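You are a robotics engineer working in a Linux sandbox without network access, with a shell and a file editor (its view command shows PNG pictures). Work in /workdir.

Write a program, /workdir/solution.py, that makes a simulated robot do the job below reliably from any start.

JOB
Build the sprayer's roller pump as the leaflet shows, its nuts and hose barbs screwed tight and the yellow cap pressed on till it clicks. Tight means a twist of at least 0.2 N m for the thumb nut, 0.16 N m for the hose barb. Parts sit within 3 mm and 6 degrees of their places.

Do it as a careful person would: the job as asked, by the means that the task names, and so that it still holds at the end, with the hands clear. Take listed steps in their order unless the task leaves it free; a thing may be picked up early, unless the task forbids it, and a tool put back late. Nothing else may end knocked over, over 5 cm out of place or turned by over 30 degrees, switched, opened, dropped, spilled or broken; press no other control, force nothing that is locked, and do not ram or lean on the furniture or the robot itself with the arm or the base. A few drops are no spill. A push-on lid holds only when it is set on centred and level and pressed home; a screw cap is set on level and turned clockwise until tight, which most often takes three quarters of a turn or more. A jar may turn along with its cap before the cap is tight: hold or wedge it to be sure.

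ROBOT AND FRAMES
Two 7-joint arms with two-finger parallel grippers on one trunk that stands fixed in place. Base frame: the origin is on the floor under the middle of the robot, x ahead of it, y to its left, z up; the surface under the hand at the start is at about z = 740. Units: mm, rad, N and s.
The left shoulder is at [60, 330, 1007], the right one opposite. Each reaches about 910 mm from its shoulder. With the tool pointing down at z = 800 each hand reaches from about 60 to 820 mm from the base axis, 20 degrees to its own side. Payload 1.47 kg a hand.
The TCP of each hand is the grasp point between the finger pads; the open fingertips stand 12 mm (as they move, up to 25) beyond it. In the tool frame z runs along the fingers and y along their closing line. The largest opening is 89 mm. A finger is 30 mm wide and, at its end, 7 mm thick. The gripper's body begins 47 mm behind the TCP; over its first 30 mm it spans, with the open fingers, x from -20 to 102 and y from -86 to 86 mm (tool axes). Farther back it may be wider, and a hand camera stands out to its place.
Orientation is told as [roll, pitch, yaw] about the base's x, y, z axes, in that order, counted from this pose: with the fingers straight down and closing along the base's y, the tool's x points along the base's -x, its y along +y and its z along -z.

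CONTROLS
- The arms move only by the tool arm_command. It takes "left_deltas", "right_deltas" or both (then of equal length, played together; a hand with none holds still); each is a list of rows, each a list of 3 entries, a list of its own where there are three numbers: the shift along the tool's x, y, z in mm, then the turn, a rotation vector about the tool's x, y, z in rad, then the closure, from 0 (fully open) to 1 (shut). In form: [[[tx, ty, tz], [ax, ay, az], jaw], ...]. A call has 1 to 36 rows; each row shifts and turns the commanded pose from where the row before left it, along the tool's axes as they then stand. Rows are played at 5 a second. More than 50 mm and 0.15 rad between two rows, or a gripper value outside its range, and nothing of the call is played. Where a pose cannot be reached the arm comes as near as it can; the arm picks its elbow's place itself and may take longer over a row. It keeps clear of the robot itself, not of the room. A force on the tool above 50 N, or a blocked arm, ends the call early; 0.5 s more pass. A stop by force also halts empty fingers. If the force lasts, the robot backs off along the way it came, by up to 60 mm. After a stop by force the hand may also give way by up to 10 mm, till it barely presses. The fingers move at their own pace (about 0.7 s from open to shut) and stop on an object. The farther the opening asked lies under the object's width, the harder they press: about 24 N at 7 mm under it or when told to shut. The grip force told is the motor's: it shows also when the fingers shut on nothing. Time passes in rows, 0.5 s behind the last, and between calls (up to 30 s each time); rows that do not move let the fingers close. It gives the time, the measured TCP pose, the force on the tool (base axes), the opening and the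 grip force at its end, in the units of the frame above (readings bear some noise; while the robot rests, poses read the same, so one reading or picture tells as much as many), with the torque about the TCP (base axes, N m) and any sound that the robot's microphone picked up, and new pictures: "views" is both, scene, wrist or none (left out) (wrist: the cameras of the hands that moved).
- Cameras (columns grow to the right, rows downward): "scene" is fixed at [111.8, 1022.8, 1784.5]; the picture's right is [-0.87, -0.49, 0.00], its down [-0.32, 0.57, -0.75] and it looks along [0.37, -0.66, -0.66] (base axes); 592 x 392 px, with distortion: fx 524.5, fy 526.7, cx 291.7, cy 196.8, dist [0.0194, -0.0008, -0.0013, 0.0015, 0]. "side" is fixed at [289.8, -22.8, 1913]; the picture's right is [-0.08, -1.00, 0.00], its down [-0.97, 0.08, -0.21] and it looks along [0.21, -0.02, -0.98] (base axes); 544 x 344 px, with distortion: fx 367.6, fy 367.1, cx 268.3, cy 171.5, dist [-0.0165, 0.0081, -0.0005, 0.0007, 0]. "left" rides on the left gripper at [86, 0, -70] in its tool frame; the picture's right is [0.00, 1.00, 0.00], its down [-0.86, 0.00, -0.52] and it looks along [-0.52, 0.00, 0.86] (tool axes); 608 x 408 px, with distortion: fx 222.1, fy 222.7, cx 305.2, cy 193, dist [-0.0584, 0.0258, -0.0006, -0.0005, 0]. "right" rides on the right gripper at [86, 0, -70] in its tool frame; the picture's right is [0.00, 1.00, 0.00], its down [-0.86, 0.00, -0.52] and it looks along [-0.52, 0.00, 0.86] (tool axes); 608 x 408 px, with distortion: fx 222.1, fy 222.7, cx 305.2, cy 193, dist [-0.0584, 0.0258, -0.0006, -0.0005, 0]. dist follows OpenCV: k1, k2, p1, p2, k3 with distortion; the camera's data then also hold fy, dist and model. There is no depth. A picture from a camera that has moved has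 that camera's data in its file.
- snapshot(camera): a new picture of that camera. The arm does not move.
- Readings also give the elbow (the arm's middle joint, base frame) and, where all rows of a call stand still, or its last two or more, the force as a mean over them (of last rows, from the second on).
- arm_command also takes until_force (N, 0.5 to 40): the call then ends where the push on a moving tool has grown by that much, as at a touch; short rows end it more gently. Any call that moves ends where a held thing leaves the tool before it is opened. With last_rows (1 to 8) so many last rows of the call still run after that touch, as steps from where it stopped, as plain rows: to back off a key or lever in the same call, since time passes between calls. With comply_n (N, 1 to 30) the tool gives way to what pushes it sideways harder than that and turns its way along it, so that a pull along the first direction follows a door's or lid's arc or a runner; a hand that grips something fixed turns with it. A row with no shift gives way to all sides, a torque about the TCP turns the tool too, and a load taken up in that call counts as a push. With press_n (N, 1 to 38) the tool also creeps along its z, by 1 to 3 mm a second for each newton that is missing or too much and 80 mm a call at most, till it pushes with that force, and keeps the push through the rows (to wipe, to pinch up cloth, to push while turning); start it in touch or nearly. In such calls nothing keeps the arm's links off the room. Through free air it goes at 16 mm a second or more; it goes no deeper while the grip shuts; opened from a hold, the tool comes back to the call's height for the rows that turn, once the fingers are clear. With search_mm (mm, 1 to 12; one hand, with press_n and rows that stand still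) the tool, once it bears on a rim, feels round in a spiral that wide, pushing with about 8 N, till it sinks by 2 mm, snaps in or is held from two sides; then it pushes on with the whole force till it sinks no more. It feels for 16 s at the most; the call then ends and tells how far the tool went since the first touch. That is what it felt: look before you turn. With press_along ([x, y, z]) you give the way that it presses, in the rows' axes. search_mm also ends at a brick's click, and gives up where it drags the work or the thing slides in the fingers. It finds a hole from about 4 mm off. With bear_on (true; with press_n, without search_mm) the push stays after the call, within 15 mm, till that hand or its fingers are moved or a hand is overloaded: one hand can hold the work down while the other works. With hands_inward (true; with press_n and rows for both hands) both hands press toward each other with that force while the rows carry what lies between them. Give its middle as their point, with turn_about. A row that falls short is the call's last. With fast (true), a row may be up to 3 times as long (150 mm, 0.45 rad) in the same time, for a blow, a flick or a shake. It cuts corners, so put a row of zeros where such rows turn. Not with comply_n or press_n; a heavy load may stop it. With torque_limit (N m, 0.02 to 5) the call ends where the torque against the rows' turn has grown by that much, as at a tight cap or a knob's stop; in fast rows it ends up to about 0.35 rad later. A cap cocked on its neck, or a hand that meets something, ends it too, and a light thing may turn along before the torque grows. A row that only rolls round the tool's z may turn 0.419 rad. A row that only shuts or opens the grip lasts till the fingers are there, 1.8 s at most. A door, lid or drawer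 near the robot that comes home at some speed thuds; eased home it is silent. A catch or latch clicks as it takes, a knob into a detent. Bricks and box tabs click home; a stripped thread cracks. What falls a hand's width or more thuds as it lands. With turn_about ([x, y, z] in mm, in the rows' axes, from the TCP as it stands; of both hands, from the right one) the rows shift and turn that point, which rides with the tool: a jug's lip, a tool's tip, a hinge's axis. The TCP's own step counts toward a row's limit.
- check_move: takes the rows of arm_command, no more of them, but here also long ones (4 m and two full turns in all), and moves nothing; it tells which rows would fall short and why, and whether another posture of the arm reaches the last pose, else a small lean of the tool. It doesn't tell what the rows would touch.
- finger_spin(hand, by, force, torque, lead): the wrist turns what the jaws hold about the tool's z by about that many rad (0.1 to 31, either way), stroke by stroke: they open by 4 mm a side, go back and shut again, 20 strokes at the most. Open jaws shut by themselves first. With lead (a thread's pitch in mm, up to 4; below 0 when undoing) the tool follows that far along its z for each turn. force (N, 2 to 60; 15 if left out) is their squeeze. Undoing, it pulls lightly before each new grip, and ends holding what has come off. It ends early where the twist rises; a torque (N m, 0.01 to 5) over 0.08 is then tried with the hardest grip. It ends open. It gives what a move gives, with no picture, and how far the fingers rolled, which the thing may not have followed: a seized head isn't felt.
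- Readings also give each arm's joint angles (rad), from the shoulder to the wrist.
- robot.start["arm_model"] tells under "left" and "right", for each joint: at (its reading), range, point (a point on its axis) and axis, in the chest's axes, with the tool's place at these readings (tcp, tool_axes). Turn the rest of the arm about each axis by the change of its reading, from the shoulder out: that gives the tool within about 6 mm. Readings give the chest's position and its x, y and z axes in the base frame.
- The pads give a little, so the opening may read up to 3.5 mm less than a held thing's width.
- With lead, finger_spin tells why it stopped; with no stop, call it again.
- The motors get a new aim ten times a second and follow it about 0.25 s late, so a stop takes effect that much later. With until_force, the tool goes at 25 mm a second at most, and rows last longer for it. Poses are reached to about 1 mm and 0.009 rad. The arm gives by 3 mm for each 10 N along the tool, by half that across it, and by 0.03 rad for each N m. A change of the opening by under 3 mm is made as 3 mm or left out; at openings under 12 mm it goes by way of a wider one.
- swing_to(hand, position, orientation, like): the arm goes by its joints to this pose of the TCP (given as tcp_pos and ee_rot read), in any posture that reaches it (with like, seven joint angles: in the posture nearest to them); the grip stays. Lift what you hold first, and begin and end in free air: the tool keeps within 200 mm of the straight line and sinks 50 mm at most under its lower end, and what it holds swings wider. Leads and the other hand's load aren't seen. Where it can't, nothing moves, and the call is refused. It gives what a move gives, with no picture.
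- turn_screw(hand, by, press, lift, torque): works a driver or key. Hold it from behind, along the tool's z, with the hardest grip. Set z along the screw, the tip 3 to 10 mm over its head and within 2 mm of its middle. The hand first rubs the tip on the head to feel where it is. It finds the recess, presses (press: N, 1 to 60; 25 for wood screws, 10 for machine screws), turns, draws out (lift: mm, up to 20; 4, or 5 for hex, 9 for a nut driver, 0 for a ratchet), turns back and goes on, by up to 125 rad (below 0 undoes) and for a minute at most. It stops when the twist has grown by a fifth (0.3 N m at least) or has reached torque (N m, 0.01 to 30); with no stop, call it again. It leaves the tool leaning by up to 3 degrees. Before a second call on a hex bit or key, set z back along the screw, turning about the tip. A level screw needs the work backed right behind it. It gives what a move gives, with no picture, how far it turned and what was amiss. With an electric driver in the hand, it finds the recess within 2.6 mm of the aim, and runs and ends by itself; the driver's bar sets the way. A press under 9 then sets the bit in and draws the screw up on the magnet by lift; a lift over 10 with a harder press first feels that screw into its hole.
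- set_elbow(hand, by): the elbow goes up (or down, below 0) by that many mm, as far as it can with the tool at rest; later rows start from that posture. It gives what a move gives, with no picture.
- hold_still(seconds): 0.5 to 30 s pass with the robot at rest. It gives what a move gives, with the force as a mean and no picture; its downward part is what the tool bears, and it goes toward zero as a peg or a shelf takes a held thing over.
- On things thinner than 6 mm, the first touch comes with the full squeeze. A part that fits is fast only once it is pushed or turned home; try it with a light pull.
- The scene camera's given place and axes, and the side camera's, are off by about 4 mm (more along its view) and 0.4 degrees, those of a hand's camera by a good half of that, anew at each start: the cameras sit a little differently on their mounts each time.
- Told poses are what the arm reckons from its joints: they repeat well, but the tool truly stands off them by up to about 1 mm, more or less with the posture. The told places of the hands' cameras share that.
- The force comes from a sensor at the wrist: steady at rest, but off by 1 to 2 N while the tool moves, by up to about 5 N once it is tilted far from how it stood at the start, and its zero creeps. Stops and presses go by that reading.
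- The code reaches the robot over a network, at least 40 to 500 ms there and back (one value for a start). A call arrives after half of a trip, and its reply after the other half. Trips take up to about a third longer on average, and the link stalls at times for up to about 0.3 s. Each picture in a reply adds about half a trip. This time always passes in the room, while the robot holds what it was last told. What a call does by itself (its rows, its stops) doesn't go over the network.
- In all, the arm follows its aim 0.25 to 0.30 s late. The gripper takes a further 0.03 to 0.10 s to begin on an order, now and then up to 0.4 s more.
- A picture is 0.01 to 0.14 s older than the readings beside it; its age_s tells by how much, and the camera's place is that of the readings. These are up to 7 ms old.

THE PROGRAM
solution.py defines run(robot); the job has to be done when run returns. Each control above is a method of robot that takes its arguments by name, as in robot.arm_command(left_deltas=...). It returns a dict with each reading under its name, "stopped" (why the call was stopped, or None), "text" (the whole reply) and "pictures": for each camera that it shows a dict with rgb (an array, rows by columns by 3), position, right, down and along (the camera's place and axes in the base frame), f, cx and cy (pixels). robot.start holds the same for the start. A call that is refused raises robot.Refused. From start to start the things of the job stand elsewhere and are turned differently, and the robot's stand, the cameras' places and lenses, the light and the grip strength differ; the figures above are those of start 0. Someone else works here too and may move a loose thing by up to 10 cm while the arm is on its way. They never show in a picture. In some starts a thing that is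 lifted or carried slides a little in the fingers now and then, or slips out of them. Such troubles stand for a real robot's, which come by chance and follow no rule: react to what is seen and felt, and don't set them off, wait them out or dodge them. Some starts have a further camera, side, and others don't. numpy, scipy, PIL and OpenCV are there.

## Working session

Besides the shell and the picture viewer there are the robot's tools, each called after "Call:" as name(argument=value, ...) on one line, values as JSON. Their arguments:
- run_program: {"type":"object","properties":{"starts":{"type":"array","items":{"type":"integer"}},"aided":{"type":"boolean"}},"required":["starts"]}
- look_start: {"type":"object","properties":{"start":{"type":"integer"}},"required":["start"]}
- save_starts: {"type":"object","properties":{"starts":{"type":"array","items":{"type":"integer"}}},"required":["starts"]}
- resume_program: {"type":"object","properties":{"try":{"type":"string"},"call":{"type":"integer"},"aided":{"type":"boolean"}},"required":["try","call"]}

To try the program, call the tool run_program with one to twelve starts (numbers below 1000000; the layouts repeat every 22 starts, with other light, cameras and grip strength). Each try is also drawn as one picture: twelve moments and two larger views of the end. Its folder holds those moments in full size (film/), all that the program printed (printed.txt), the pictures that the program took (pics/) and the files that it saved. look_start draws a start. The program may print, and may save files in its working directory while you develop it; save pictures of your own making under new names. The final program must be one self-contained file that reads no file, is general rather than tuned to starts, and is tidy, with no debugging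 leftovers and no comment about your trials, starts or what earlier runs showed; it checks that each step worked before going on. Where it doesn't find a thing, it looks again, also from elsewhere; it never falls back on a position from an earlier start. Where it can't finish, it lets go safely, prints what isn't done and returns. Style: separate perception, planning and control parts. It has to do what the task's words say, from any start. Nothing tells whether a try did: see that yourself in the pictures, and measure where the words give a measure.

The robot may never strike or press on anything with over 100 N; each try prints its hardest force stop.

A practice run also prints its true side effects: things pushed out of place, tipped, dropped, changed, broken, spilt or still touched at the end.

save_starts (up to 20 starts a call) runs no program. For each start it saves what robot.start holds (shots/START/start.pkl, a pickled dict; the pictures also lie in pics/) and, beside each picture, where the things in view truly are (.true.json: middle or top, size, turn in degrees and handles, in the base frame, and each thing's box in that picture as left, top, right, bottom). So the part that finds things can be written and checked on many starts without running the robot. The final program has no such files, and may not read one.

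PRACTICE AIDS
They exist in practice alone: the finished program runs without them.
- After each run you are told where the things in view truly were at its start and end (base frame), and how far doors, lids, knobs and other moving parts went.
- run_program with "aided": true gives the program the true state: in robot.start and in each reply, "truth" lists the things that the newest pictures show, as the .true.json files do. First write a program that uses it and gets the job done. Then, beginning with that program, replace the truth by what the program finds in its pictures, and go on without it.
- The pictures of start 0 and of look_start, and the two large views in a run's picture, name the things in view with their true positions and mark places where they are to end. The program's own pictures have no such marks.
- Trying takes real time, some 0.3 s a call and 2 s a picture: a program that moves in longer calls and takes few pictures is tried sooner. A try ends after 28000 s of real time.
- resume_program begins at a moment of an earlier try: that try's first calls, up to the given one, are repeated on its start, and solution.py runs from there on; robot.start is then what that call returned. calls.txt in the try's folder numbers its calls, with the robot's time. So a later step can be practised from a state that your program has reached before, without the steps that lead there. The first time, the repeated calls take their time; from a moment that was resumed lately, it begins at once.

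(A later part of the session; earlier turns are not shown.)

Call:
run_program(starts=[364,365,366,367,368,369,370,371,372,373,374,375])

```text
start 364: the program ran to its end; ended at 1436 s after 814 calls; force stops 0; side effects: none; picture: runs/053_start364/film.png
truly, at the start (base frame, mm): slotted rotor middle [357.0, 215.0, 792.0], turned 103.0 degrees; pump roller middle [729.0, 146.0, 762.0], turned -25.0 degrees; pump roller middle [395.0, -123.0, 762.0], turned 24.0 degrees; pump roller middle [484.0, -341.0, 762.0], turned 11.0 degrees; pump roller middle [476.0, -24.0, 762.0], turned -81.0 degrees; pump roller middle [598.0, -407.0, 762.0], turned 68.0 degrees; pump roller middle [732.0, -29.0, 762.0], turned 161.0 degrees; pump roller middle [780.0, -139.0, 762.0], turned 178.0 degrees; pump roller middle [724.0, -289.0, 762.0], turned 110.0 degrees; end plate middle [711.0, 579.0, 752.0], turned -20.0 degrees; shaft seal middle [733.0, 260.0, 744.0], turned -172.0 degrees; pump bearing middle [620.0, 316.0, 745.0], turned 38.0 degrees; thumb nut middle [747.0, 86.0, 751.0], turned -7.0 degrees; thumb nut middle [451.0, 98.0, 751.0], turned -168.0 degrees; thumb nut middle [574.0, -324.0, 751.0], turned 71.0 degrees; thumb nut middle [693.0, -138.0, 751.0], turned 10.0 degrees
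truly, at the end (base frame, mm): slotted rotor middle [600.0, 100.0, 808.0], turned 180.0 degrees; pump roller middle [624.0, 124.0, 792.0], turned 9.0 degrees; pump roller middle [634.0, 100.0, 792.0], turned 48.0 degrees; pump roller middle [623.0, 77.0, 792.0], turned -59.0 degrees; pump roller middle [568.0, 100.0, 792.0], turned 102.0 degrees; pump roller middle [600.0, 67.0, 792.0], turned -170.0 degrees; pump roller middle [600.0, 133.0, 792.0], turned -162.0 degrees; pump roller middle [576.0, 76.0, 792.0], turned 138.0 degrees; end plate middle [601.0, 99.0, 827.0], turned -90.0 degrees; shaft seal middle [601.0, 99.0, 827.0], turned 115.0 degrees; pump bearing middle [601.0, 100.0, 836.0], turned 42.0 degrees; thumb nut middle [641.0, 59.0, 834.0], turned -27.0 degrees; thumb nut middle [641.0, 141.0, 834.0], turned -157.0 degrees; thumb nut middle [559.0, 141.0, 834.0], turned 112.0 degrees; thumb nut middle [559.0, 59.0, 834.0], turned 20.0 degrees; hose barb middle [600.0, 200.0, 811.0], turned 116.0 degrees
The pump is built.

start 365: the program ran to its end; ended at 1488 s after 842 calls; force stops 0; side effects: none; picture: runs/053_start365/film.png
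truly, at the start (base frame, mm): slotted rotor middle [687.0, 336.0, 795.0], turned 27.0 degrees; pump roller middle [493.0, -33.0, 762.0], turned -166.0 degrees; pump roller middle [476.0, 71.0, 762.0], turned 149.0 degrees; pump roller middle [423.0, -57.0, 762.0], turned 16.0 degrees; pump roller middle [740.0, -233.0, 762.0], turned 92.0 degrees; pump roller middle [692.0, -202.0, 762.0], turned 82.0 degrees; pump roller middle [415.0, 117.0, 762.0], turned -114.0 degrees; pump roller middle [380.0, -295.0, 762.0], turned -123.0 degrees; pump roller middle [561.0, -325.0, 762.0], turned -168.0 degrees; end plate middle [625.0, 542.0, 752.0], turned 68.0 degrees; shaft seal middle [750.0, 224.0, 744.0], turned -80.0 degrees; pump bearing middle [459.0, 321.0, 745.0], turned -32.0 degrees; thumb nut middle [730.0, -41.0, 751.0], turned -143.0 degrees; thumb nut middle [654.0, -335.0, 751.0], turned 11.0 degrees; thumb nut middle [444.0, -148.0, 751.0], turned -82.0 degrees; thumb nut middle [673.0, -144.0, 751.0], turned -177.0 degrees
truly, at the end (base frame, mm): slotted rotor middle [600.0, 100.0, 808.0], turned -3.0 degrees; pump roller middle [577.0, 124.0, 792.0], turned -149.0 degrees; pump roller middle [624.0, 122.0, 792.0], turned -149.0 degrees; pump roller middle [602.0, 135.0, 792.0], turned -12.0 degrees; pump roller middle [622.0, 76.0, 792.0], turned 49.0 degrees; pump roller middle [598.0, 66.0, 792.0], turned 97.0 degrees; pump roller middle [633.0, 99.0, 792.0], turned -95.0 degrees; pump roller middle [566.0, 102.0, 792.0], turned -93.0 degrees; pump roller middle [576.0, 79.0, 792.0], turned -127.0 degrees; end plate middle [601.0, 100.0, 827.0], turned 0.0 degrees; shaft seal middle [600.0, 100.0, 827.0], turned 55.0 degrees; pump bearing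 middle [601.0, 100.0, 836.0], turned -63.0 degrees; thumb nut middle [641.0, 141.0, 834.0], turned -131.0 degrees; thumb nut middle [559.0, 59.0, 834.0], turned 48.0 degrees; thumb nut middle [559.0, 141.0, 834.0], turned -39.0 degrees; thumb nut middle [641.0, 59.0, 834.0], turned -167.0 degrees
Setback: the fingers missed the thumb nut.
The pump is built.

start 366: the program ran to its end; ended at 2203 s after 1096 calls; force stops 0; side effects: none; picture: runs/053_start366/film.png
truly, at the start (base frame, mm): slotted rotor middle [673.0, 306.0, 795.0], turned 170.0 degrees; pump roller middle [388.0, 67.0, 762.0], turned 9.0 degrees; pump roller middle [569.0, -323.0, 762.0], turned 39.0 degrees; pump roller middle [656.0, -93.0, 762.0], turned 19.0 degrees; pump roller middle [754.0, -125.0, 762.0], turned 69.0 degrees; pump roller middle [706.0, -195.0, 762.0], turned 68.0 degrees; pump roller middle [405.0, 140.0, 762.0], turned 134.0 degrees; pump roller middle [478.0, -102.0, 762.0], turned -87.0 degrees; pump roller middle [585.0, -226.0, 766.0], turned -90.0 degrees; end plate middle [514.0, 474.0, 752.0], turned -110.0 degrees; shaft seal middle [466.0, 232.0, 744.0], turned -42.0 degrees; pump bearing middle [659.0, 484.0, 745.0], turned -122.0 degrees; thumb nut middle [687.0, -316.0, 751.0], turned 84.0 degrees; thumb nut middle [632.0, -351.0, 751.0], turned -77.0 degrees; thumb nut middle [446.0, 28.0, 751.0], turned -118.0 degrees; thumb nut middle [786.0, -237.0, 751.0], turned -80.0 degrees
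truly, at the end (base frame, mm): slotted rotor middle [600.0, 99.0, 808.0], turned 134.0 degrees; pump roller middle [624.0, 123.0, 792.0], turned 87.0 degrees; pump roller middle [577.0, 123.0, 792.0], turned 4.0 degrees; pump roller middle [577.0, 76.0, 792.0], turned 35.0 degrees; pump roller middle [623.0, 76.0, 792.0], turned 93.0 degrees; pump roller middle [600.0, 66.0, 792.0], turned 120.0 degrees; pump roller middle [634.0, 99.0, 792.0], turned 155.0 degrees; pump roller middle [601.0, 132.0, 792.0], turned -109.0 degrees; pump roller middle [567.0, 100.0, 792.0], turned -70.0 degrees; end plate middle [601.0, 99.0, 827.0], turned 180.0 degrees; shaft seal middle [600.0, 100.0, 827.0], turned -60.0 degrees; pump bearing middle [601.0, 99.0, 836.0], turned -164.0 degrees; thumb nut middle [559.0, 59.0, 834.0], turned 118.0 degrees; thumb nut middle [559.0, 141.0, 834.0], turned -33.0 degrees; thumb nut middle [641.0, 141.0, 834.0], turned 83.0 degrees; thumb nut middle [641.0, 59.0, 834.0], turned -53.0 degrees
Setback: the right arm did not get there: stopped (right hand): the held thing left the tool; the commanded pose is now the measured one.
Setback: the left arm did not get there: stopped (left hand): the held thing left the tool; the commanded pose is now the measured one.
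Setback: the right arm did not get there: stopped in row 4 (right hand): the held thing left the tool; the commanded pose is now the measured one.
Setback: the thumb nut is not where it was.
The pump is built.

start 367: the program ran to its end; ended at 1426 s after 873 calls; force stops 0; side effects: none; picture: runs/053_start367/film.png
truly, at the start (base frame, mm): slotted rotor middle [539.0, -97.0, 803.0], turned 69.0 degrees; pump roller middle [483.0, 4.0, 762.0], turned 63.0 degrees; pump roller middle [406.0, 31.0, 762.0], turned 53.0 degrees; pump roller middle [754.0, -350.0, 762.0], turned 171.0 degrees; pump roller middle [431.0, -308.0, 762.0], turned 82.0 degrees; pump roller middle [473.0, -415.0, 762.0], turned -31.0 degrees; pump roller middle [740.0, -53.0, 762.0], turned 143.0 degrees; pump roller middle [748.0, -160.0, 762.0], turned -128.0 degrees; pump roller middle [752.0, -269.0, 762.0], turned 53.0 degrees; end plate middle [570.0, 463.0, 752.0], turned -106.0 degrees; shaft seal middle [719.0, 88.0, 744.0], turned -155.0 degrees; pump bearing middle [671.0, 307.0, 745.0], turned 178.0 degrees; thumb nut middle [432.0, -15.0, 751.0], turned -108.0 degrees; thumb nut middle [827.0, -285.0, 751.0], turned -43.0 degrees; thumb nut middle [625.0, -412.0, 751.0], turned -118.0 degrees; thumb nut middle [528.0, -443.0, 751.0], turned 162.0 degrees
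truly, at the end (base frame, mm): slotted rotor middle [600.0, 0.0, 808.0], turned 87.0 degrees; pump roller middle [603.0, 33.0, 792.0], turned 30.0 degrees; pump roller middle [625.0, 23.0, 792.0], turned 130.0 degrees; pump roller middle [575.0, -24.0, 792.0], turned -164.0 degrees; pump roller middle [578.0, 26.0, 792.0], turned 49.0 degrees; pump roller middle [633.0, -2.0, 792.0], turned 140.0 degrees; pump roller middle [623.0, -24.0, 792.0], turned 165.0 degrees; pump roller middle [599.0, -33.0, 792.0], turned 121.0 degrees; end plate middle [601.0, -1.0, 827.0], turned 180.0 degrees; shaft seal middle [601.0, -1.0, 827.0], turned -167.0 degrees; pump bearing middle [600.0, 0.0, 836.0], turned 148.0 degrees; thumb nut middle [641.0, 41.0, 834.0], turned -95.0 degrees; thumb nut middle [641.0, -41.0, 834.0], turned -48.0 degrees; thumb nut middle [559.0, -41.0, 834.0], turned -77.0 degrees; thumb nut middle [559.0, 41.0, 834.0], turned -157.0 degrees; hose barb middle [600.0, -100.0, 811.0], turned 85.0 degrees
The pump is built.

start 368: the program ran to its end; ended at 1692 s after 963 calls; force stops 0; side effects: none; picture: runs/053_start368/film.png
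truly, at the start (base frame, mm): slotted rotor middle [716.0, 203.0, 795.0], turned -86.0 degrees; pump roller middle [684.0, -81.0, 762.0], turned 86.0 degrees; pump roller middle [605.0, -323.0, 762.0], turned 33.0 degrees; pump roller middle [355.0, -200.0, 762.0], turned -75.0 degrees; pump roller middle [724.0, -17.0, 762.0], turned -67.0 degrees; pump roller middle [644.0, -68.0, 762.0], turned 88.0 degrees; pump roller middle [711.0, 34.0, 762.0], turned 160.0 degrees; pump roller middle [461.0, -25.0, 762.0], turned -80.0 degrees; pump roller middle [732.0, -176.0, 762.0], turned -133.0 degrees; end plate middle [626.0, 559.0, 752.0], turned 133.0 degrees; shaft seal middle [725.0, 176.0, 744.0], turned 69.0 degrees; pump bearing middle [658.0, 373.0, 745.0], turned -160.0 degrees; thumb nut middle [417.0, 160.0, 751.0], turned -26.0 degrees; thumb nut middle [488.0, 185.0, 751.0], turned 109.0 degrees; thumb nut middle [396.0, -281.0, 751.0], turned -21.0 degrees; thumb nut middle [467.0, -70.0, 751.0], turned 116.0 degrees
truly, at the end (base frame, mm): slotted rotor middle [600.0, 100.0, 808.0], turned -91.0 degrees; pump roller middle [576.0, 75.0, 792.0], turned 106.0 degrees; pump roller middle [568.0, 100.0, 792.0], turned 65.0 degrees; pump roller middle [624.0, 123.0, 792.0], turned 20.0 degrees; pump roller middle [624.0, 76.0, 792.0], turned -130.0 degrees; pump roller middle [602.0, 132.0, 792.0], turned 33.0 degrees; pump roller middle [577.0, 123.0, 792.0], turned 176.0 degrees; pump roller middle [634.0, 100.0, 792.0], turned -43.0 degrees; pump roller middle [601.0, 66.0, 792.0], turned -62.0 degrees; end plate middle [601.0, 100.0, 827.0], turned 90.0 degrees; pump bearing middle [601.0, 100.0, 836.0], turned 166.0 degrees; thumb nut middle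 [641.0, 141.0, 834.0], turned -17.0 degrees; thumb nut middle [641.0, 59.0, 834.0], turned 128.0 degrees; thumb nut middle [559.0, 141.0, 834.0], turned 2.0 degrees; thumb nut middle [559.0, 59.0, 834.0], turned 127.0 degrees; hose barb middle [600.0, 0.0, 811.0], turned -93.0 degrees
Setback: the left arm did not get there: stopped in row 4 (left hand): the held thing left the tool; the commanded pose is now the measured one.
Setback: the left arm did not get there: stopped (left hand): the held thing left the tool; the commanded pose is now the measured one.
The pump is built.

start 369: the program ran to its end; ended at 1793 s after 1007 calls; force stops 1, the hardest at 50 N; side effects: none; picture: runs/053_start369/film.png
truly, at the start (base frame, mm): slotted rotor middle [695.0, 317.0, 795.0], turned -76.0 degrees; pump roller middle [446.0, 134.0, 762.0], turned 107.0 degrees; pump roller middle [462.0, -31.0, 762.0], turned -174.0 degrees; pump roller middle [774.0, -34.0, 762.0], turned -93.0 degrees; pump roller middle [356.0, -136.0, 762.0], turned 97.0 degrees; pump roller middle [410.0, -205.0, 762.0], turned 82.0 degrees; pump roller middle [786.0, -154.0, 762.0], turned -22.0 degrees; pump roller middle [712.0, -13.0, 762.0], turned -99.0 degrees; pump roller middle [757.0, -211.0, 762.0], turned 47.0 degrees; end plate middle [612.0, 602.0, 752.0], turned 102.0 degrees; shaft seal middle [503.0, 462.0, 744.0], turned -52.0 degrees; pump bearing middle [451.0, 213.0, 745.0], turned -127.0 degrees; thumb nut middle [412.0, 45.0, 751.0], turned 35.0 degrees; thumb nut middle [661.0, -290.0, 751.0], turned 160.0 degrees; thumb nut middle [738.0, 67.0, 751.0], turned 157.0 degrees; thumb nut middle [647.0, -51.0, 751.0], turned -179.0 degrees
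truly, at the end (base frame, mm): slotted rotor middle [600.0, 100.0, 808.0], turned -88.0 degrees; pump roller middle [601.0, 66.0, 792.0], turned 138.0 degrees; pump roller middle [578.0, 76.0, 792.0], turned -167.0 degrees; pump roller middle [600.0, 134.0, 792.0], turned 102.0 degrees; pump roller middle [576.0, 123.0, 792.0], turned 36.0 degrees; pump roller middle [568.0, 99.0, 792.0], turned 97.0 degrees; pump roller middle [623.0, 123.0, 792.0], turned 95.0 degrees; pump roller middle [634.0, 100.0, 792.0], turned -79.0 degrees; pump roller middle [625.0, 76.0, 792.0], turned 3.0 degrees; end plate middle [601.0, 99.0, 827.0], turned 0.0 degrees; pump bearing middle [600.0, 100.0, 836.0], turned -145.0 degrees; thumb nut middle [641.0, 141.0, 834.0], turned 59.0 degrees; thumb nut middle [559.0, 59.0, 834.0], turned -175.0 degrees; thumb nut middle [641.0, 59.0, 834.0], turned 90.0 degrees; thumb nut middle [559.0, 141.0, 834.0], turned -124.0 degrees; hose barb middle [600.0, 200.0, 811.0], turned -35.0 degrees
Setback: the left arm did not get there: stopped in row 4 (left hand): the force on the tool passed its limit at 50 N (the readings are from after the stop); the commanded pose is now the measured one.
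Setback: the roller has left the fingers.
Setback: the right arm did not get there: stopped in row 6 (right hand): the held thing left the tool; the commanded pose is now the measured one.
Setback: the left arm did not get there: stopped (left hand): the held thing left the tool; the commanded pose is now the measured one.
The pump is built.

start 370: the program ran to its end; ended at 1638 s after 843 calls; force stops 0; side effects: none; picture: runs/053_start370/film.png
truly, at the start (base frame, mm): slotted rotor middle [662.0, 297.0, 795.0], turned 116.0 degrees; pump roller middle [718.0, -18.0, 762.0], turned 6.0 degrees; pump roller middle [446.0, 12.0, 762.0], turned -148.0 degrees; pump roller middle [489.0, -32.0, 762.0], turned 91.0 degrees; pump roller middle [412.0, -136.0, 762.0], turned 147.0 degrees; pump roller middle [466.0, -106.0, 762.0], turned -129.0 degrees; pump roller middle [759.0, -199.0, 762.0], turned 107.0 degrees; pump roller middle [669.0, -452.0, 762.0], turned 118.0 degrees; pump roller middle [459.0, -194.0, 762.0], turned 45.0 degrees; end plate middle [409.0, 454.0, 752.0], turned -79.0 degrees; shaft seal middle [482.0, 75.0, 744.0], turned 82.0 degrees; pump bearing middle [423.0, 189.0, 745.0], turned 14.0 degrees; thumb nut middle [732.0, 124.0, 751.0], turned -137.0 degrees; thumb nut middle [743.0, -98.0, 751.0], turned -163.0 degrees; thumb nut middle [415.0, -51.0, 751.0], turned 93.0 degrees; thumb nut middle [377.0, -217.0, 751.0], turned -139.0 degrees
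truly, at the end (base frame, mm): slotted rotor middle [601.0, 0.0, 808.0], turned 90.0 degrees; pump roller middle [623.0, -23.0, 792.0], turned 2.0 degrees; pump roller middle [634.0, 0.0, 792.0], turned -128.0 degrees; pump roller middle [624.0, 23.0, 792.0], turned 130.0 degrees; pump roller middle [600.0, 33.0, 792.0], turned 145.0 degrees; pump roller middle [576.0, 23.0, 792.0], turned -105.0 degrees; pump roller middle [600.0, -35.0, 792.0], turned 12.0 degrees; pump roller middle [576.0, -25.0, 792.0], turned 159.0 degrees; pump roller middle [568.0, 0.0, 792.0], turned 69.0 degrees; end plate middle [601.0, 0.0, 827.0], turned -90.0 degrees; shaft seal middle [601.0, 0.0, 827.0], turned 98.0 degrees; pump bearing middle [601.0, 0.0, 836.0], turned -14.0 degrees; thumb nut middle [559.0, -41.0, 834.0], turned -126.0 degrees; thumb nut middle [641.0, -41.0, 834.0], turned -169.0 degrees; thumb nut middle [641.0, 41.0, 834.0], turned 103.0 degrees; thumb nut middle [559.0, 41.0, 834.0], turned -114.0 degrees
The pump is built.

start 371: the program ran to its end; ended at 1654 s after 833 calls; force stops 0; side effects: none; picture: runs/053_start371/film.png
truly, at the start (base frame, mm): slotted rotor middle [508.0, 212.0, 795.0], turned 138.0 degrees; pump roller middle [521.0, 81.0, 762.0], turned -55.0 degrees; pump roller middle [509.0, -73.0, 762.0], turned 166.0 degrees; pump roller middle [790.0, 8.0, 762.0], turned -89.0 degrees; pump roller middle [535.0, -307.0, 762.0], turned -100.0 degrees; pump roller middle [520.0, -163.0, 762.0], turned 179.0 degrees; pump roller middle [728.0, -168.0, 762.0], turned 168.0 degrees; pump roller middle [510.0, -21.0, 762.0], turned -150.0 degrees; pump roller middle [703.0, -387.0, 762.0], turned -171.0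 degrees; end plate middle [573.0, 458.0, 752.0], turned -148.0 degrees; shaft seal middle [845.0, 390.0, 744.0], turned 62.0 degrees; pump bearing middle [716.0, 342.0, 745.0], turned -61.0 degrees; thumb nut middle [766.0, -225.0, 751.0], turned 30.0 degrees; thumb nut middle [441.0, -226.0, 751.0], turned 109.0 degrees; thumb nut middle [759.0, -293.0, 751.0], turned -10.0 degrees; thumb nut middle [408.0, -135.0, 751.0], turned 31.0 degrees
truly, at the end (base frame, mm): pump roller middle [650.0, 83.0, 792.0], turned 155.0 degrees; pump roller middle [673.0, 27.0, 792.0], turned -119.0 degrees; pump roller middle [618.0, 49.0, 792.0], turned -87.0 degrees; pump roller middle [626.0, 72.0, 792.0], turned -166.0 degrees; pump roller middle [651.0, 16.0, 792.0], turned -159.0 degrees; pump roller middle [673.0, 73.0, 792.0], turned -50.0 degrees; pump roller middle [627.0, 24.0, 792.0], turned -141.0 degrees; end plate middle [651.0, 50.0, 827.0], turned 180.0 degrees; shaft seal middle [651.0, 50.0, 827.0], turned 3.0 degrees; pump bearing middle [650.0, 50.0, 836.0], turned -92.0 degrees; thumb nut middle [691.0, 9.0, 834.0], turned 55.0 degrees; thumb nut middle [609.0, 91.0, 834.0], turned 132.0 degrees; thumb nut middle [609.0, 9.0, 834.0], turned 12.0 degrees; thumb nut middle [691.0, 91.0, 834.0], turned 56.0 degrees; hose barb middle [650.0, -50.0, 811.0], turned -65.0 degrees; hose barb middle [650.0, 150.0, 811.0], turned 72.0 degrees
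The pump is built.

start 372: the program ran to its end; ended at 1649 s after 885 calls; force stops 0; side effects: none; picture: runs/053_start372/film.png
truly, at the start (base frame, mm): slotted rotor middle [457.0, 214.0, 795.0], turned 82.0 degrees; pump roller middle [782.0, -43.0, 762.0], turned -110.0 degrees; pump roller middle [816.0, -122.0, 762.0], turned -2.0 degrees; pump roller middle [502.0, -220.0, 762.0], turned 94.0 degrees; pump roller middle [445.0, -197.0, 762.0], turned -97.0 degrees; pump roller middle [772.0, -146.0, 762.0], turned -69.0 degrees; pump roller middle [411.0, 76.0, 762.0], turned -10.0 degrees; pump roller middle [496.0, 56.0, 762.0], turned 99.0 degrees; pump roller middle [724.0, -69.0, 762.0], turned 19.0 degrees; end plate middle [423.0, 604.0, 752.0], turned -143.0 degrees; shaft seal middle [840.0, 534.0, 744.0], turned 57.0 degrees; pump bearing middle [677.0, 593.0, 745.0], turned 65.0 degrees; thumb nut middle [691.0, 217.0, 751.0], turned 107.0 degrees; thumb nut middle [642.0, -177.0, 751.0], turned -112.0 degrees; thumb nut middle [745.0, 246.0, 751.0], turned -129.0 degrees; thumb nut middle [651.0, 3.0, 751.0], turned 154.0 degrees
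truly, at the end (base frame, mm): slotted rotor middle [600.0, 200.0, 808.0], turned 90.0 degrees; pump roller middle [634.0, 199.0, 792.0], turned -77.0 degrees; pump roller middle [576.0, 176.0, 792.0], turned 77.0 degrees; pump roller middle [567.0, 201.0, 792.0], turned 121.0 degrees; pump roller middle [577.0, 224.0, 792.0], turned -89.0 degrees; pump roller middle [600.0, 168.0, 792.0], turned -48.0 degrees; pump roller middle [623.0, 222.0, 792.0], turned 53.0 degrees; pump roller middle [601.0, 233.0, 792.0], turned 88.0 degrees; pump roller middle [624.0, 176.0, 792.0], turned 68.0 degrees; end plate middle [601.0, 200.0, 827.0], turned -180.0 degrees; shaft seal middle [600.0, 200.0, 827.0], turned 101.0 degrees; pump bearing middle [600.0, 200.0, 836.0], turned 27.0 degrees; thumb nut middle [641.0, 159.0, 834.0], turned 146.0 degrees; thumb nut middle [559.0, 159.0, 834.0], turned -58.0 degrees; thumb nut middle [559.0, 241.0, 834.0], turned -165.0 degrees; thumb nut middle [641.0, 241.0, 834.0], turned 165.0 degrees
The pump is built.

start 373: the program ran to its end; ended at 1797 s after 1019 calls; force stops 0; side effects: none; picture: runs/053_start373/film.png
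truly, at the start (base frame, mm): slotted rotor middle [753.0, 396.0, 795.0], turned -90.0 degrees; pump roller middle [844.0, -348.0, 762.0], turned 25.0 degrees; pump roller middle [675.0, -227.0, 762.0], turned 33.0 degrees; pump roller middle [742.0, -192.0, 762.0], turned -136.0 degrees; pump roller middle [364.0, -192.0, 762.0], turned 3.0 degrees; pump roller middle [468.0, -204.0, 762.0], turned -10.0 degrees; pump roller middle [440.0, -356.0, 762.0], turned 170.0 degrees; pump roller middle [715.0, -127.0, 762.0], turned -57.0 degrees; pump roller middle [770.0, -409.0, 762.0], turned -158.0 degrees; end plate middle [536.0, 424.0, 752.0], turned -51.0 degrees; shaft seal middle [748.0, -72.0, 744.0], turned 21.0 degrees; pump bearing middle [726.0, 121.0, 745.0], turned -170.0 degrees; thumb nut middle [820.0, -232.0, 751.0], turned -54.0 degrees; thumb nut middle [747.0, 22.0, 751.0], turned 6.0 degrees; thumb nut middle [473.0, -48.0, 751.0], turned 167.0 degrees; thumb nut middle [749.0, -265.0, 751.0], turned 159.0 degrees
truly, at the end (base frame, mm): slotted rotor middle [600.0, 0.0, 808.0], turned -134.0 degrees; pump roller middle [601.0, -33.0, 792.0], turned 95.0 degrees; pump roller middle [601.0, 33.0, 792.0], turned 73.0 degrees; pump roller middle [567.0, -1.0, 792.0], turned -95.0 degrees; pump roller middle [624.0, -24.0, 792.0], turned 32.0 degrees; pump roller middle [633.0, 0.0, 792.0], turned 3.0 degrees; pump roller middle [623.0, 23.0, 792.0], turned -161.0 degrees; pump roller middle [577.0, 23.0, 792.0], turned -101.0 degrees; pump roller middle [577.0, -25.0, 792.0], turned 149.0 degrees; end plate middle [601.0, 0.0, 827.0], turned 180.0 degrees; shaft seal middle [601.0, 0.0, 827.0], turned 15.0 degrees; pump bearing middle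 [601.0, 0.0, 836.0], turned 144.0 degrees; thumb nut middle [559.0, -41.0, 834.0], turned -60.0 degrees; thumb nut middle [641.0, -41.0, 834.0], turned 3.0 degrees; thumb nut middle [641.0, 41.0, 834.0], turned -96.0 degrees; thumb nut middle [559.0, 41.0, 834.0], turned 170.0 degrees
Setback: the right arm did not get there: stopped (right hand): the held thing left the tool; the commanded pose is now the measured one.
Setback: the end plate is not where it was.
Setback: the left arm did not get there: stopped in row 3 (left hand): the held thing left the tool; the commanded pose is now the measured one.
The pump is built.

start 374: the program ran to its end; ended at 1817 s after 1039 calls; force stops 0; side effects: none; picture: runs/053_start374/film.png
truly, at the start (base frame, mm): slotted rotor middle [764.0, 334.0, 795.0], turned -160.0 degrees; pump roller middle [766.0, -271.0, 762.0], turned 100.0 degrees; pump roller middle [391.0, 24.0, 762.0], turned 70.0 degrees; pump roller middle [747.0, -327.0, 762.0], turned 88.0 degrees; pump roller middle [728.0, -378.0, 762.0], turned 104.0 degrees; pump roller middle [503.0, -284.0, 749.0], turned -82.0 degrees; pump roller middle [750.0, 21.0, 762.0], turned -135.0 degrees; pump roller middle [461.0, -340.0, 762.0], turned 64.0 degrees; pump roller middle [407.0, -143.0, 762.0], turned -173.0 degrees; end plate middle [582.0, 442.0, 752.0], turned -137.0 degrees; shaft seal middle [677.0, 303.0, 744.0], turned -121.0 degrees; pump bearing middle [664.0, 230.0, 745.0], turned -25.0 degrees; thumb nut middle [671.0, -230.0, 751.0], turned -23.0 degrees; thumb nut middle [608.0, -427.0, 751.0], turned 79.0 degrees; thumb nut middle [469.0, -132.0, 751.0], turned 97.0 degrees; thumb nut middle [837.0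, -335.0, 751.0], turned -83.0 degrees
truly, at the end (base frame, mm): slotted rotor middle [600.0, -1.0, 808.0], turned -179.0 degrees; pump roller middle [567.0, -1.0, 792.0], turned 117.0 degrees; pump roller middle [624.0, -24.0, 792.0], turned 68.0 degrees; pump roller middle [577.0, 22.0, 792.0], turned 173.0 degrees; pump roller middle [600.0, -34.0, 792.0], turned 56.0 degrees; pump roller middle [576.0, -24.0, 792.0], turned -71.0 degrees; pump roller middle [599.0, 33.0, 792.0], turned 123.0 degrees; pump roller middle [623.0, 24.0, 792.0], turned -82.0 degrees; end plate middle [600.0, -1.0, 827.0], turned 180.0 degrees; shaft seal middle [600.0, -1.0, 827.0], turned -151.0 degrees; pump bearing middle [600.0, -1.0, 836.0], turned -44.0 degrees; thumb nut middle [559.0, -41.0, 834.0], turned 15.0 degrees; thumb nut middle [559.0, 41.0, 834.0], turned 117.0 degrees; thumb nut middle [641.0, 41.0, 834.0], turned 108.0 degrees; thumb nut middle [641.0, -41.0, 834.0], turned -54.0 degrees; hose barb middle [600.0, 100.0, 811.0], turned 10.0 degrees
Setback: the right arm did not get there: stopped in row 6 (right hand): the held thing left the tool; the commanded pose is now the measured one.
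Setback: the thumb nut is not where it was.
Setback: the right arm did not get there: stopped in row 3 (right hand): the held thing left the tool; the commanded pose is now the measured one.
The pump is built.

start 375: the program ran to its end; ended at 1754 s after 1002 calls; force stops 0; side effects: none; picture: runs/053_start375/film.png
truly, at the start (base frame, mm): slotted rotor middle [726.0, 123.0, 795.0], turned -98.0 degrees; pump roller middle [388.0, 45.0, 762.0], turned 23.0 degrees; pump roller middle [465.0, -301.0, 762.0], turned -54.0 degrees; pump roller middle [442.0, -37.0, 762.0], turned -46.0 degrees; pump roller middle [738.0, -176.0, 762.0], turned 15.0 degrees; pump roller middle [467.0, 5.0, 762.0], turned 58.0 degrees; pump roller middle [675.0, -223.0, 762.0], turned 102.0 degrees; pump roller middle [352.0, -16.0, 762.0], turned -25.0 degrees; pump roller middle [417.0, -151.0, 762.0], turned 38.0 degrees; end plate middle [613.0, 466.0, 752.0], turned 66.0 degrees; shaft seal middle [474.0, 114.0, 744.0], turned 65.0 degrees; pump bearing middle [721.0, 324.0, 745.0], turned 177.0 degrees; thumb nut middle [748.0, 265.0, 751.0], turned 43.0 degrees; thumb nut middle [422.0, -239.0, 751.0], turned 135.0 degrees; thumb nut middle [754.0, -7.0, 751.0], turned -147.0 degrees; thumb nut middle [684.0, -149.0, 751.0], turned -8.0 degrees
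truly, at the end (base frame, mm): slotted rotor middle [600.0, 100.0, 808.0], turned -86.0 degrees; pump roller middle [623.0, 125.0, 792.0], turned 98.0 degrees; pump roller middle [578.0, 75.0, 792.0], turned -28.0 degrees; pump roller middle [567.0, 98.0, 792.0], turned -16.0 degrees; pump roller middle [634.0, 102.0, 792.0], turned 32.0 degrees; pump roller middle [574.0, 123.0, 792.0], turned 149.0 degrees; pump roller middle [625.0, 77.0, 792.0], turned 57.0 degrees; pump roller middle [598.0, 133.0, 792.0], turned -40.0 degrees; pump roller middle [602.0, 67.0, 792.0], turned -153.0 degrees; end plate middle [600.0, 100.0, 827.0], turned 0.0 degrees; pump bearing middle [599.0, 100.0, 836.0], turned 150.0 degrees; thumb nut middle [559.0, 141.0, 834.0], turned -24.0 degrees; thumb nut middle [641.0, 141.0, 834.0], turned 179.0 degrees; thumb nut middle [641.0, 59.0, 834.0], turned -137.0 degrees; thumb nut middle [559.0, 59.0, 834.0], turned 3.0 degrees; hose barb middle [600.0, 200.0, 811.0], turned 72.0 degrees
Setback: the left arm did not get there: stopped (left hand): the held thing left the tool; the commanded pose is now the measured one.
Setback: the right arm did not get there: stopped in row 4 (right hand): the held thing left the tool; the commanded pose is now the measured one.
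Setback: the left arm did not get there: stopped (left hand): the held thing left the tool; the commanded pose is now the measured one.
The pump is built.
```

```bash
cd /workdir && cmp solution.py /tmp/final_C.py && echo same && python /tmp/ends.py 053; ls runs | tail -14; cat /tmp/ends.py
```

```text
same
(400, 640, 3)
052_start361
052_start362
053_start364
053_start365
053_start366
053_start367
053_start368
053_start369
053_start370
053_start371
053_start372
053_start373
053_start374
053_start375
import sys,glob,cv2,numpy as np,json
tiles=[]
for d in sorted(glob.glob(f'/workdir/runs/{sys.argv[1]}_start*')):
    last=sorted(glob.glob(d+'/film/*.png'))[-1]; im=cv2.imread(last)
    hsv=cv2.cvtColor(im,cv2.COLOR_BGR2HSV)
    pics=sorted(glob.glob(d+'/pics/*t.png'),key=lambda f:int(f.split('/')[-1].split('_')[0]))
    h=cv2.imread(pics[-1])[60:340,130:480]
    s=im.shape[1]/592
    c=cv2.resize(im[int(120*s):int(290*s),int(210*s):int(380*s)],(280,280),interpolation=cv2.INTER_CUBIC)
    t=np.hstack([c,h]); cv2.putText(t,d.split('start')[-1],(5,22),0,0.8,(0,255,255),2); tiles.append(t)
for k in range(0,len(tiles),6):
    T=tiles[k:k+6]
    if len(T)%2: T.append(np.zeros_like(T[0]))
    cv2.imwrite(f'/tmp/ends{k//6}.png',np.vstack([np.hstack(T[i:i+2]) for i in range(0,len(T),2)]))
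print(im.shape)
```

View /tmp/ends0.png

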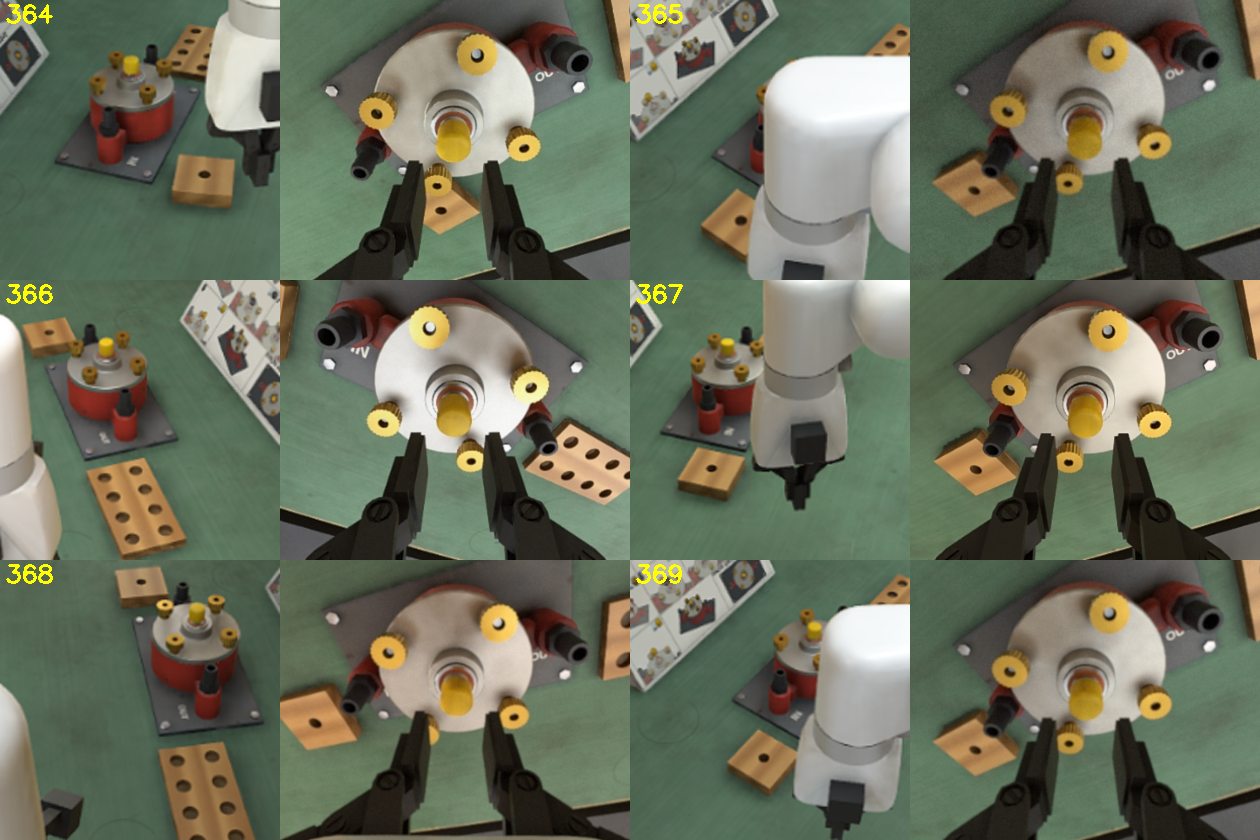

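View /tmp/ends1.png

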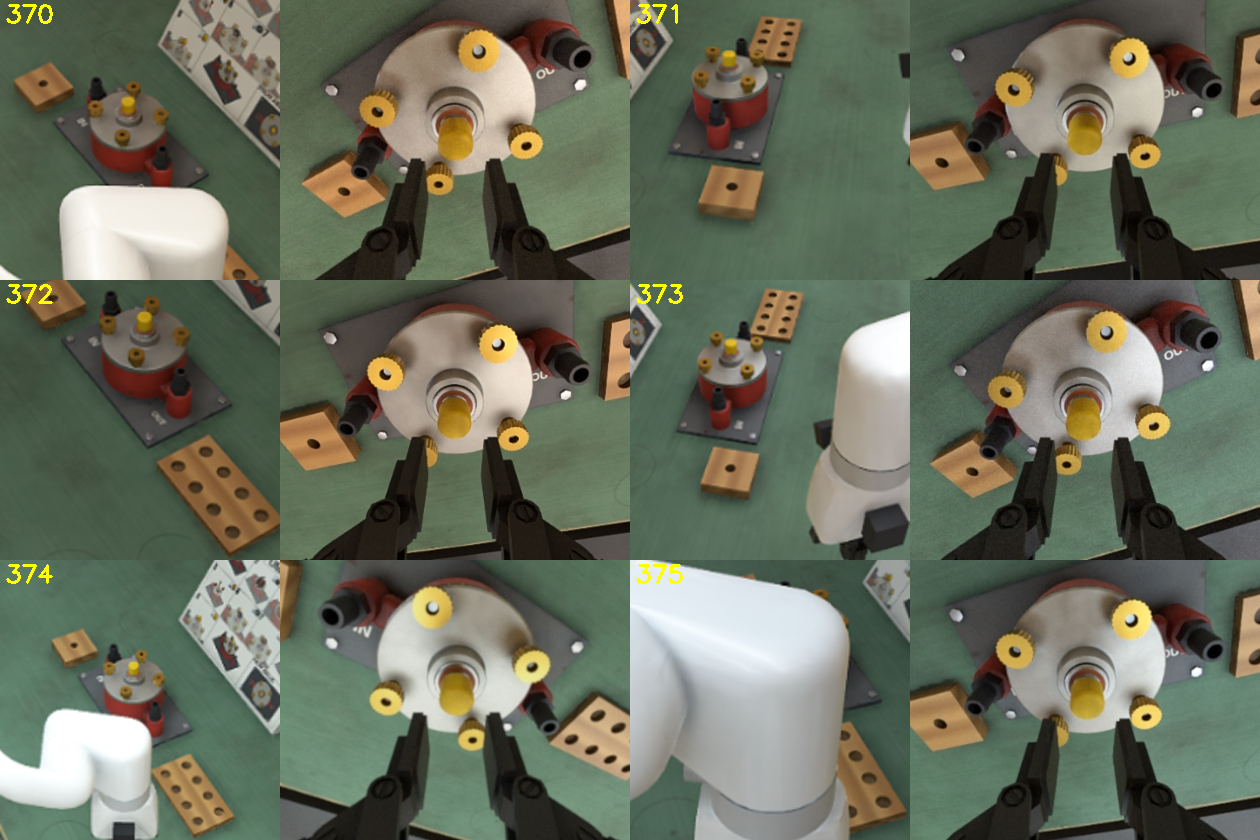

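```bash
cd /workdir && ls runs/053_start369; cat runs/053_start369/printed.txt | head -60; grep -n -i -E "force|stopp|left the" runs/053_start369/calls.txt | head -40
```

```text
calls.txt
film
film.png
pics
printed.txt
solution.py
Setback: the left arm did not get there: stopped in row 4 (left hand): the force on the tool passed its limit at 50 N (the readings are from after the stop); the commanded pose is now the measured one.
Setback: the roller has left the fingers.
Setback: the right arm did not get there: stopped in row 6 (right hand): the held thing left the tool; the commanded pose is now the measured one.
Setback: the left arm did not get there: stopped (left hand): the held thing left the tool; the commanded pose is now the measured one.
The pump is built.
```

```bash
cd /workdir && head -c 3000 runs/053_start364/calls.txt; echo; cat runs/053_start364/printed.txt
```

```text
1 2.4 s swing_to
2 7.4 s swing_to
3 7.5 s snapshot
4 9.8 s swing_to
5 9.9 s snapshot
6 11.8 s swing_to
7 12.0 s snapshot
8 13.8 s swing_to
9 14.0 s snapshot
10 15.6 s swing_to
11 15.8 s snapshot
12 17.7 s swing_to
13 17.8 s snapshot
14 20.6 s swing_to
15 20.7 s snapshot
16 23.5 s swing_to
17 23.6 s snapshot
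18 26.4 s swing_to
19 26.6 s snapshot
20 29.3 s swing_to
21 29.5 s snapshot
22 34.9 s swing_to
23 37.4 s swing_to
24 40.7 s swing_to
25 40.9 s snapshot
26 43.4 s swing_to
27 43.5 s snapshot
28 45.9 s swing_to
29 46.1 s snapshot
30 47.7 s swing_to
31 47.9 s snapshot
32 50.4 s swing_to
33 50.5 s snapshot
34 53.1 s swing_to
35 53.2 s snapshot
36 57.2 s swing_to
37 57.4 s snapshot
38 60.2 s swing_to
39 60.3 s snapshot
40 63.1 s swing_to
41 63.2 s snapshot
42 66.0 s swing_to
43 66.1 s snapshot
44 101.1 s swing_to
45 102.4 s arm_command
46 102.5 s snapshot
47 103.8 s arm_command
48 106.6 s arm_command
49 107.7 s arm_command
50 109.2 s arm_command
51 111.2 s arm_command
52 114.1 s swing_to
53 115.2 s arm_command
54 115.3 s snapshot
55 117.0 s arm_command
56 117.2 s snapshot
57 118.5 s arm_command
58 123.2 s arm_command
59 124.8 s arm_command
60 127.4 s arm_command
61 127.6 s snapshot
62 128.8 s arm_command
63 130.0 s arm_command
64 132.3 s arm_command
65 133.8 s arm_command
66 136.0 s swing_to
67 137.3 s arm_command
68 137.4 s snapshot
69 138.9 s arm_command
70 140.7 s arm_command
71 142.3 s arm_command
72 143.8 s arm_command
73 145.2 s arm_command
74 146.5 s swing_to
75 146.7 s snapshot
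76 148.2 s arm_command
77 148.3 s snapshot
78 149.7 s arm_command
79 153.1 s arm_command
80 154.6 s arm_command
81 156.1 s arm_command
82 156.2 s snapshot
83 157.4 s arm_command
84 158.5 s arm_command
85 160.8 s arm_command
86 162.2 s arm_command
87 164.9 s arm_command
88 167.1 s swing_to
89 169.6 s arm_command
90 170.8 s arm_command
91 171.0 s snapshot
92 172.4 s arm_command
93 174.3 s arm_command
94 175.9 s arm_command
95 177.6 s arm_command
96 178.9 s arm_command
97 180.4 s swing_to
98 180.6 s snapshot
99 182.0 s arm_command
100 182.2 s snapshot
101 183.5 s arm_command
102 187.0 s arm_command
103 188.5 s arm_command
104 189.9 s arm_command
105 190.1 s snapshot
106 191.3 s arm_command
107 192.4 s arm_command
108 194.6 s arm_command
109 196.1 s arm_command
110 198.8 s arm_command
111 200.4 s swing_to
112 201.9 s arm_command
113 203.1 s arm_command
114 203.3 s snapshot
115 204.7 s arm_command
116 206.6 s arm_command
117 208.4 s arm_command
118 210.1 s arm_command
119 211.7 s arm_command
120 213.5 s swing_to
121 213.7 s snapshot
122 215.2 s arm_command
123 215.4 s snapshot
124 216.7 s arm_command
125 220.1 s arm_command
126 221.6 s arm_command
127 223.1 s arm_command
128 223.3 s snapshot
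129 224.7 s arm_command
130 225.7 s arm_command
131 228.0 s arm_command
132 229.4 s arm_command
133 232.2 s arm_command
134 235.8 s swing_to
135 239.2 s swing_to
136 240.5 s arm_command
137 240.7 s snapshot
138 242.1 s arm_command
139 243.9 s arm_command
140 245.0 s arm_command
141 24
The pump is built.
```

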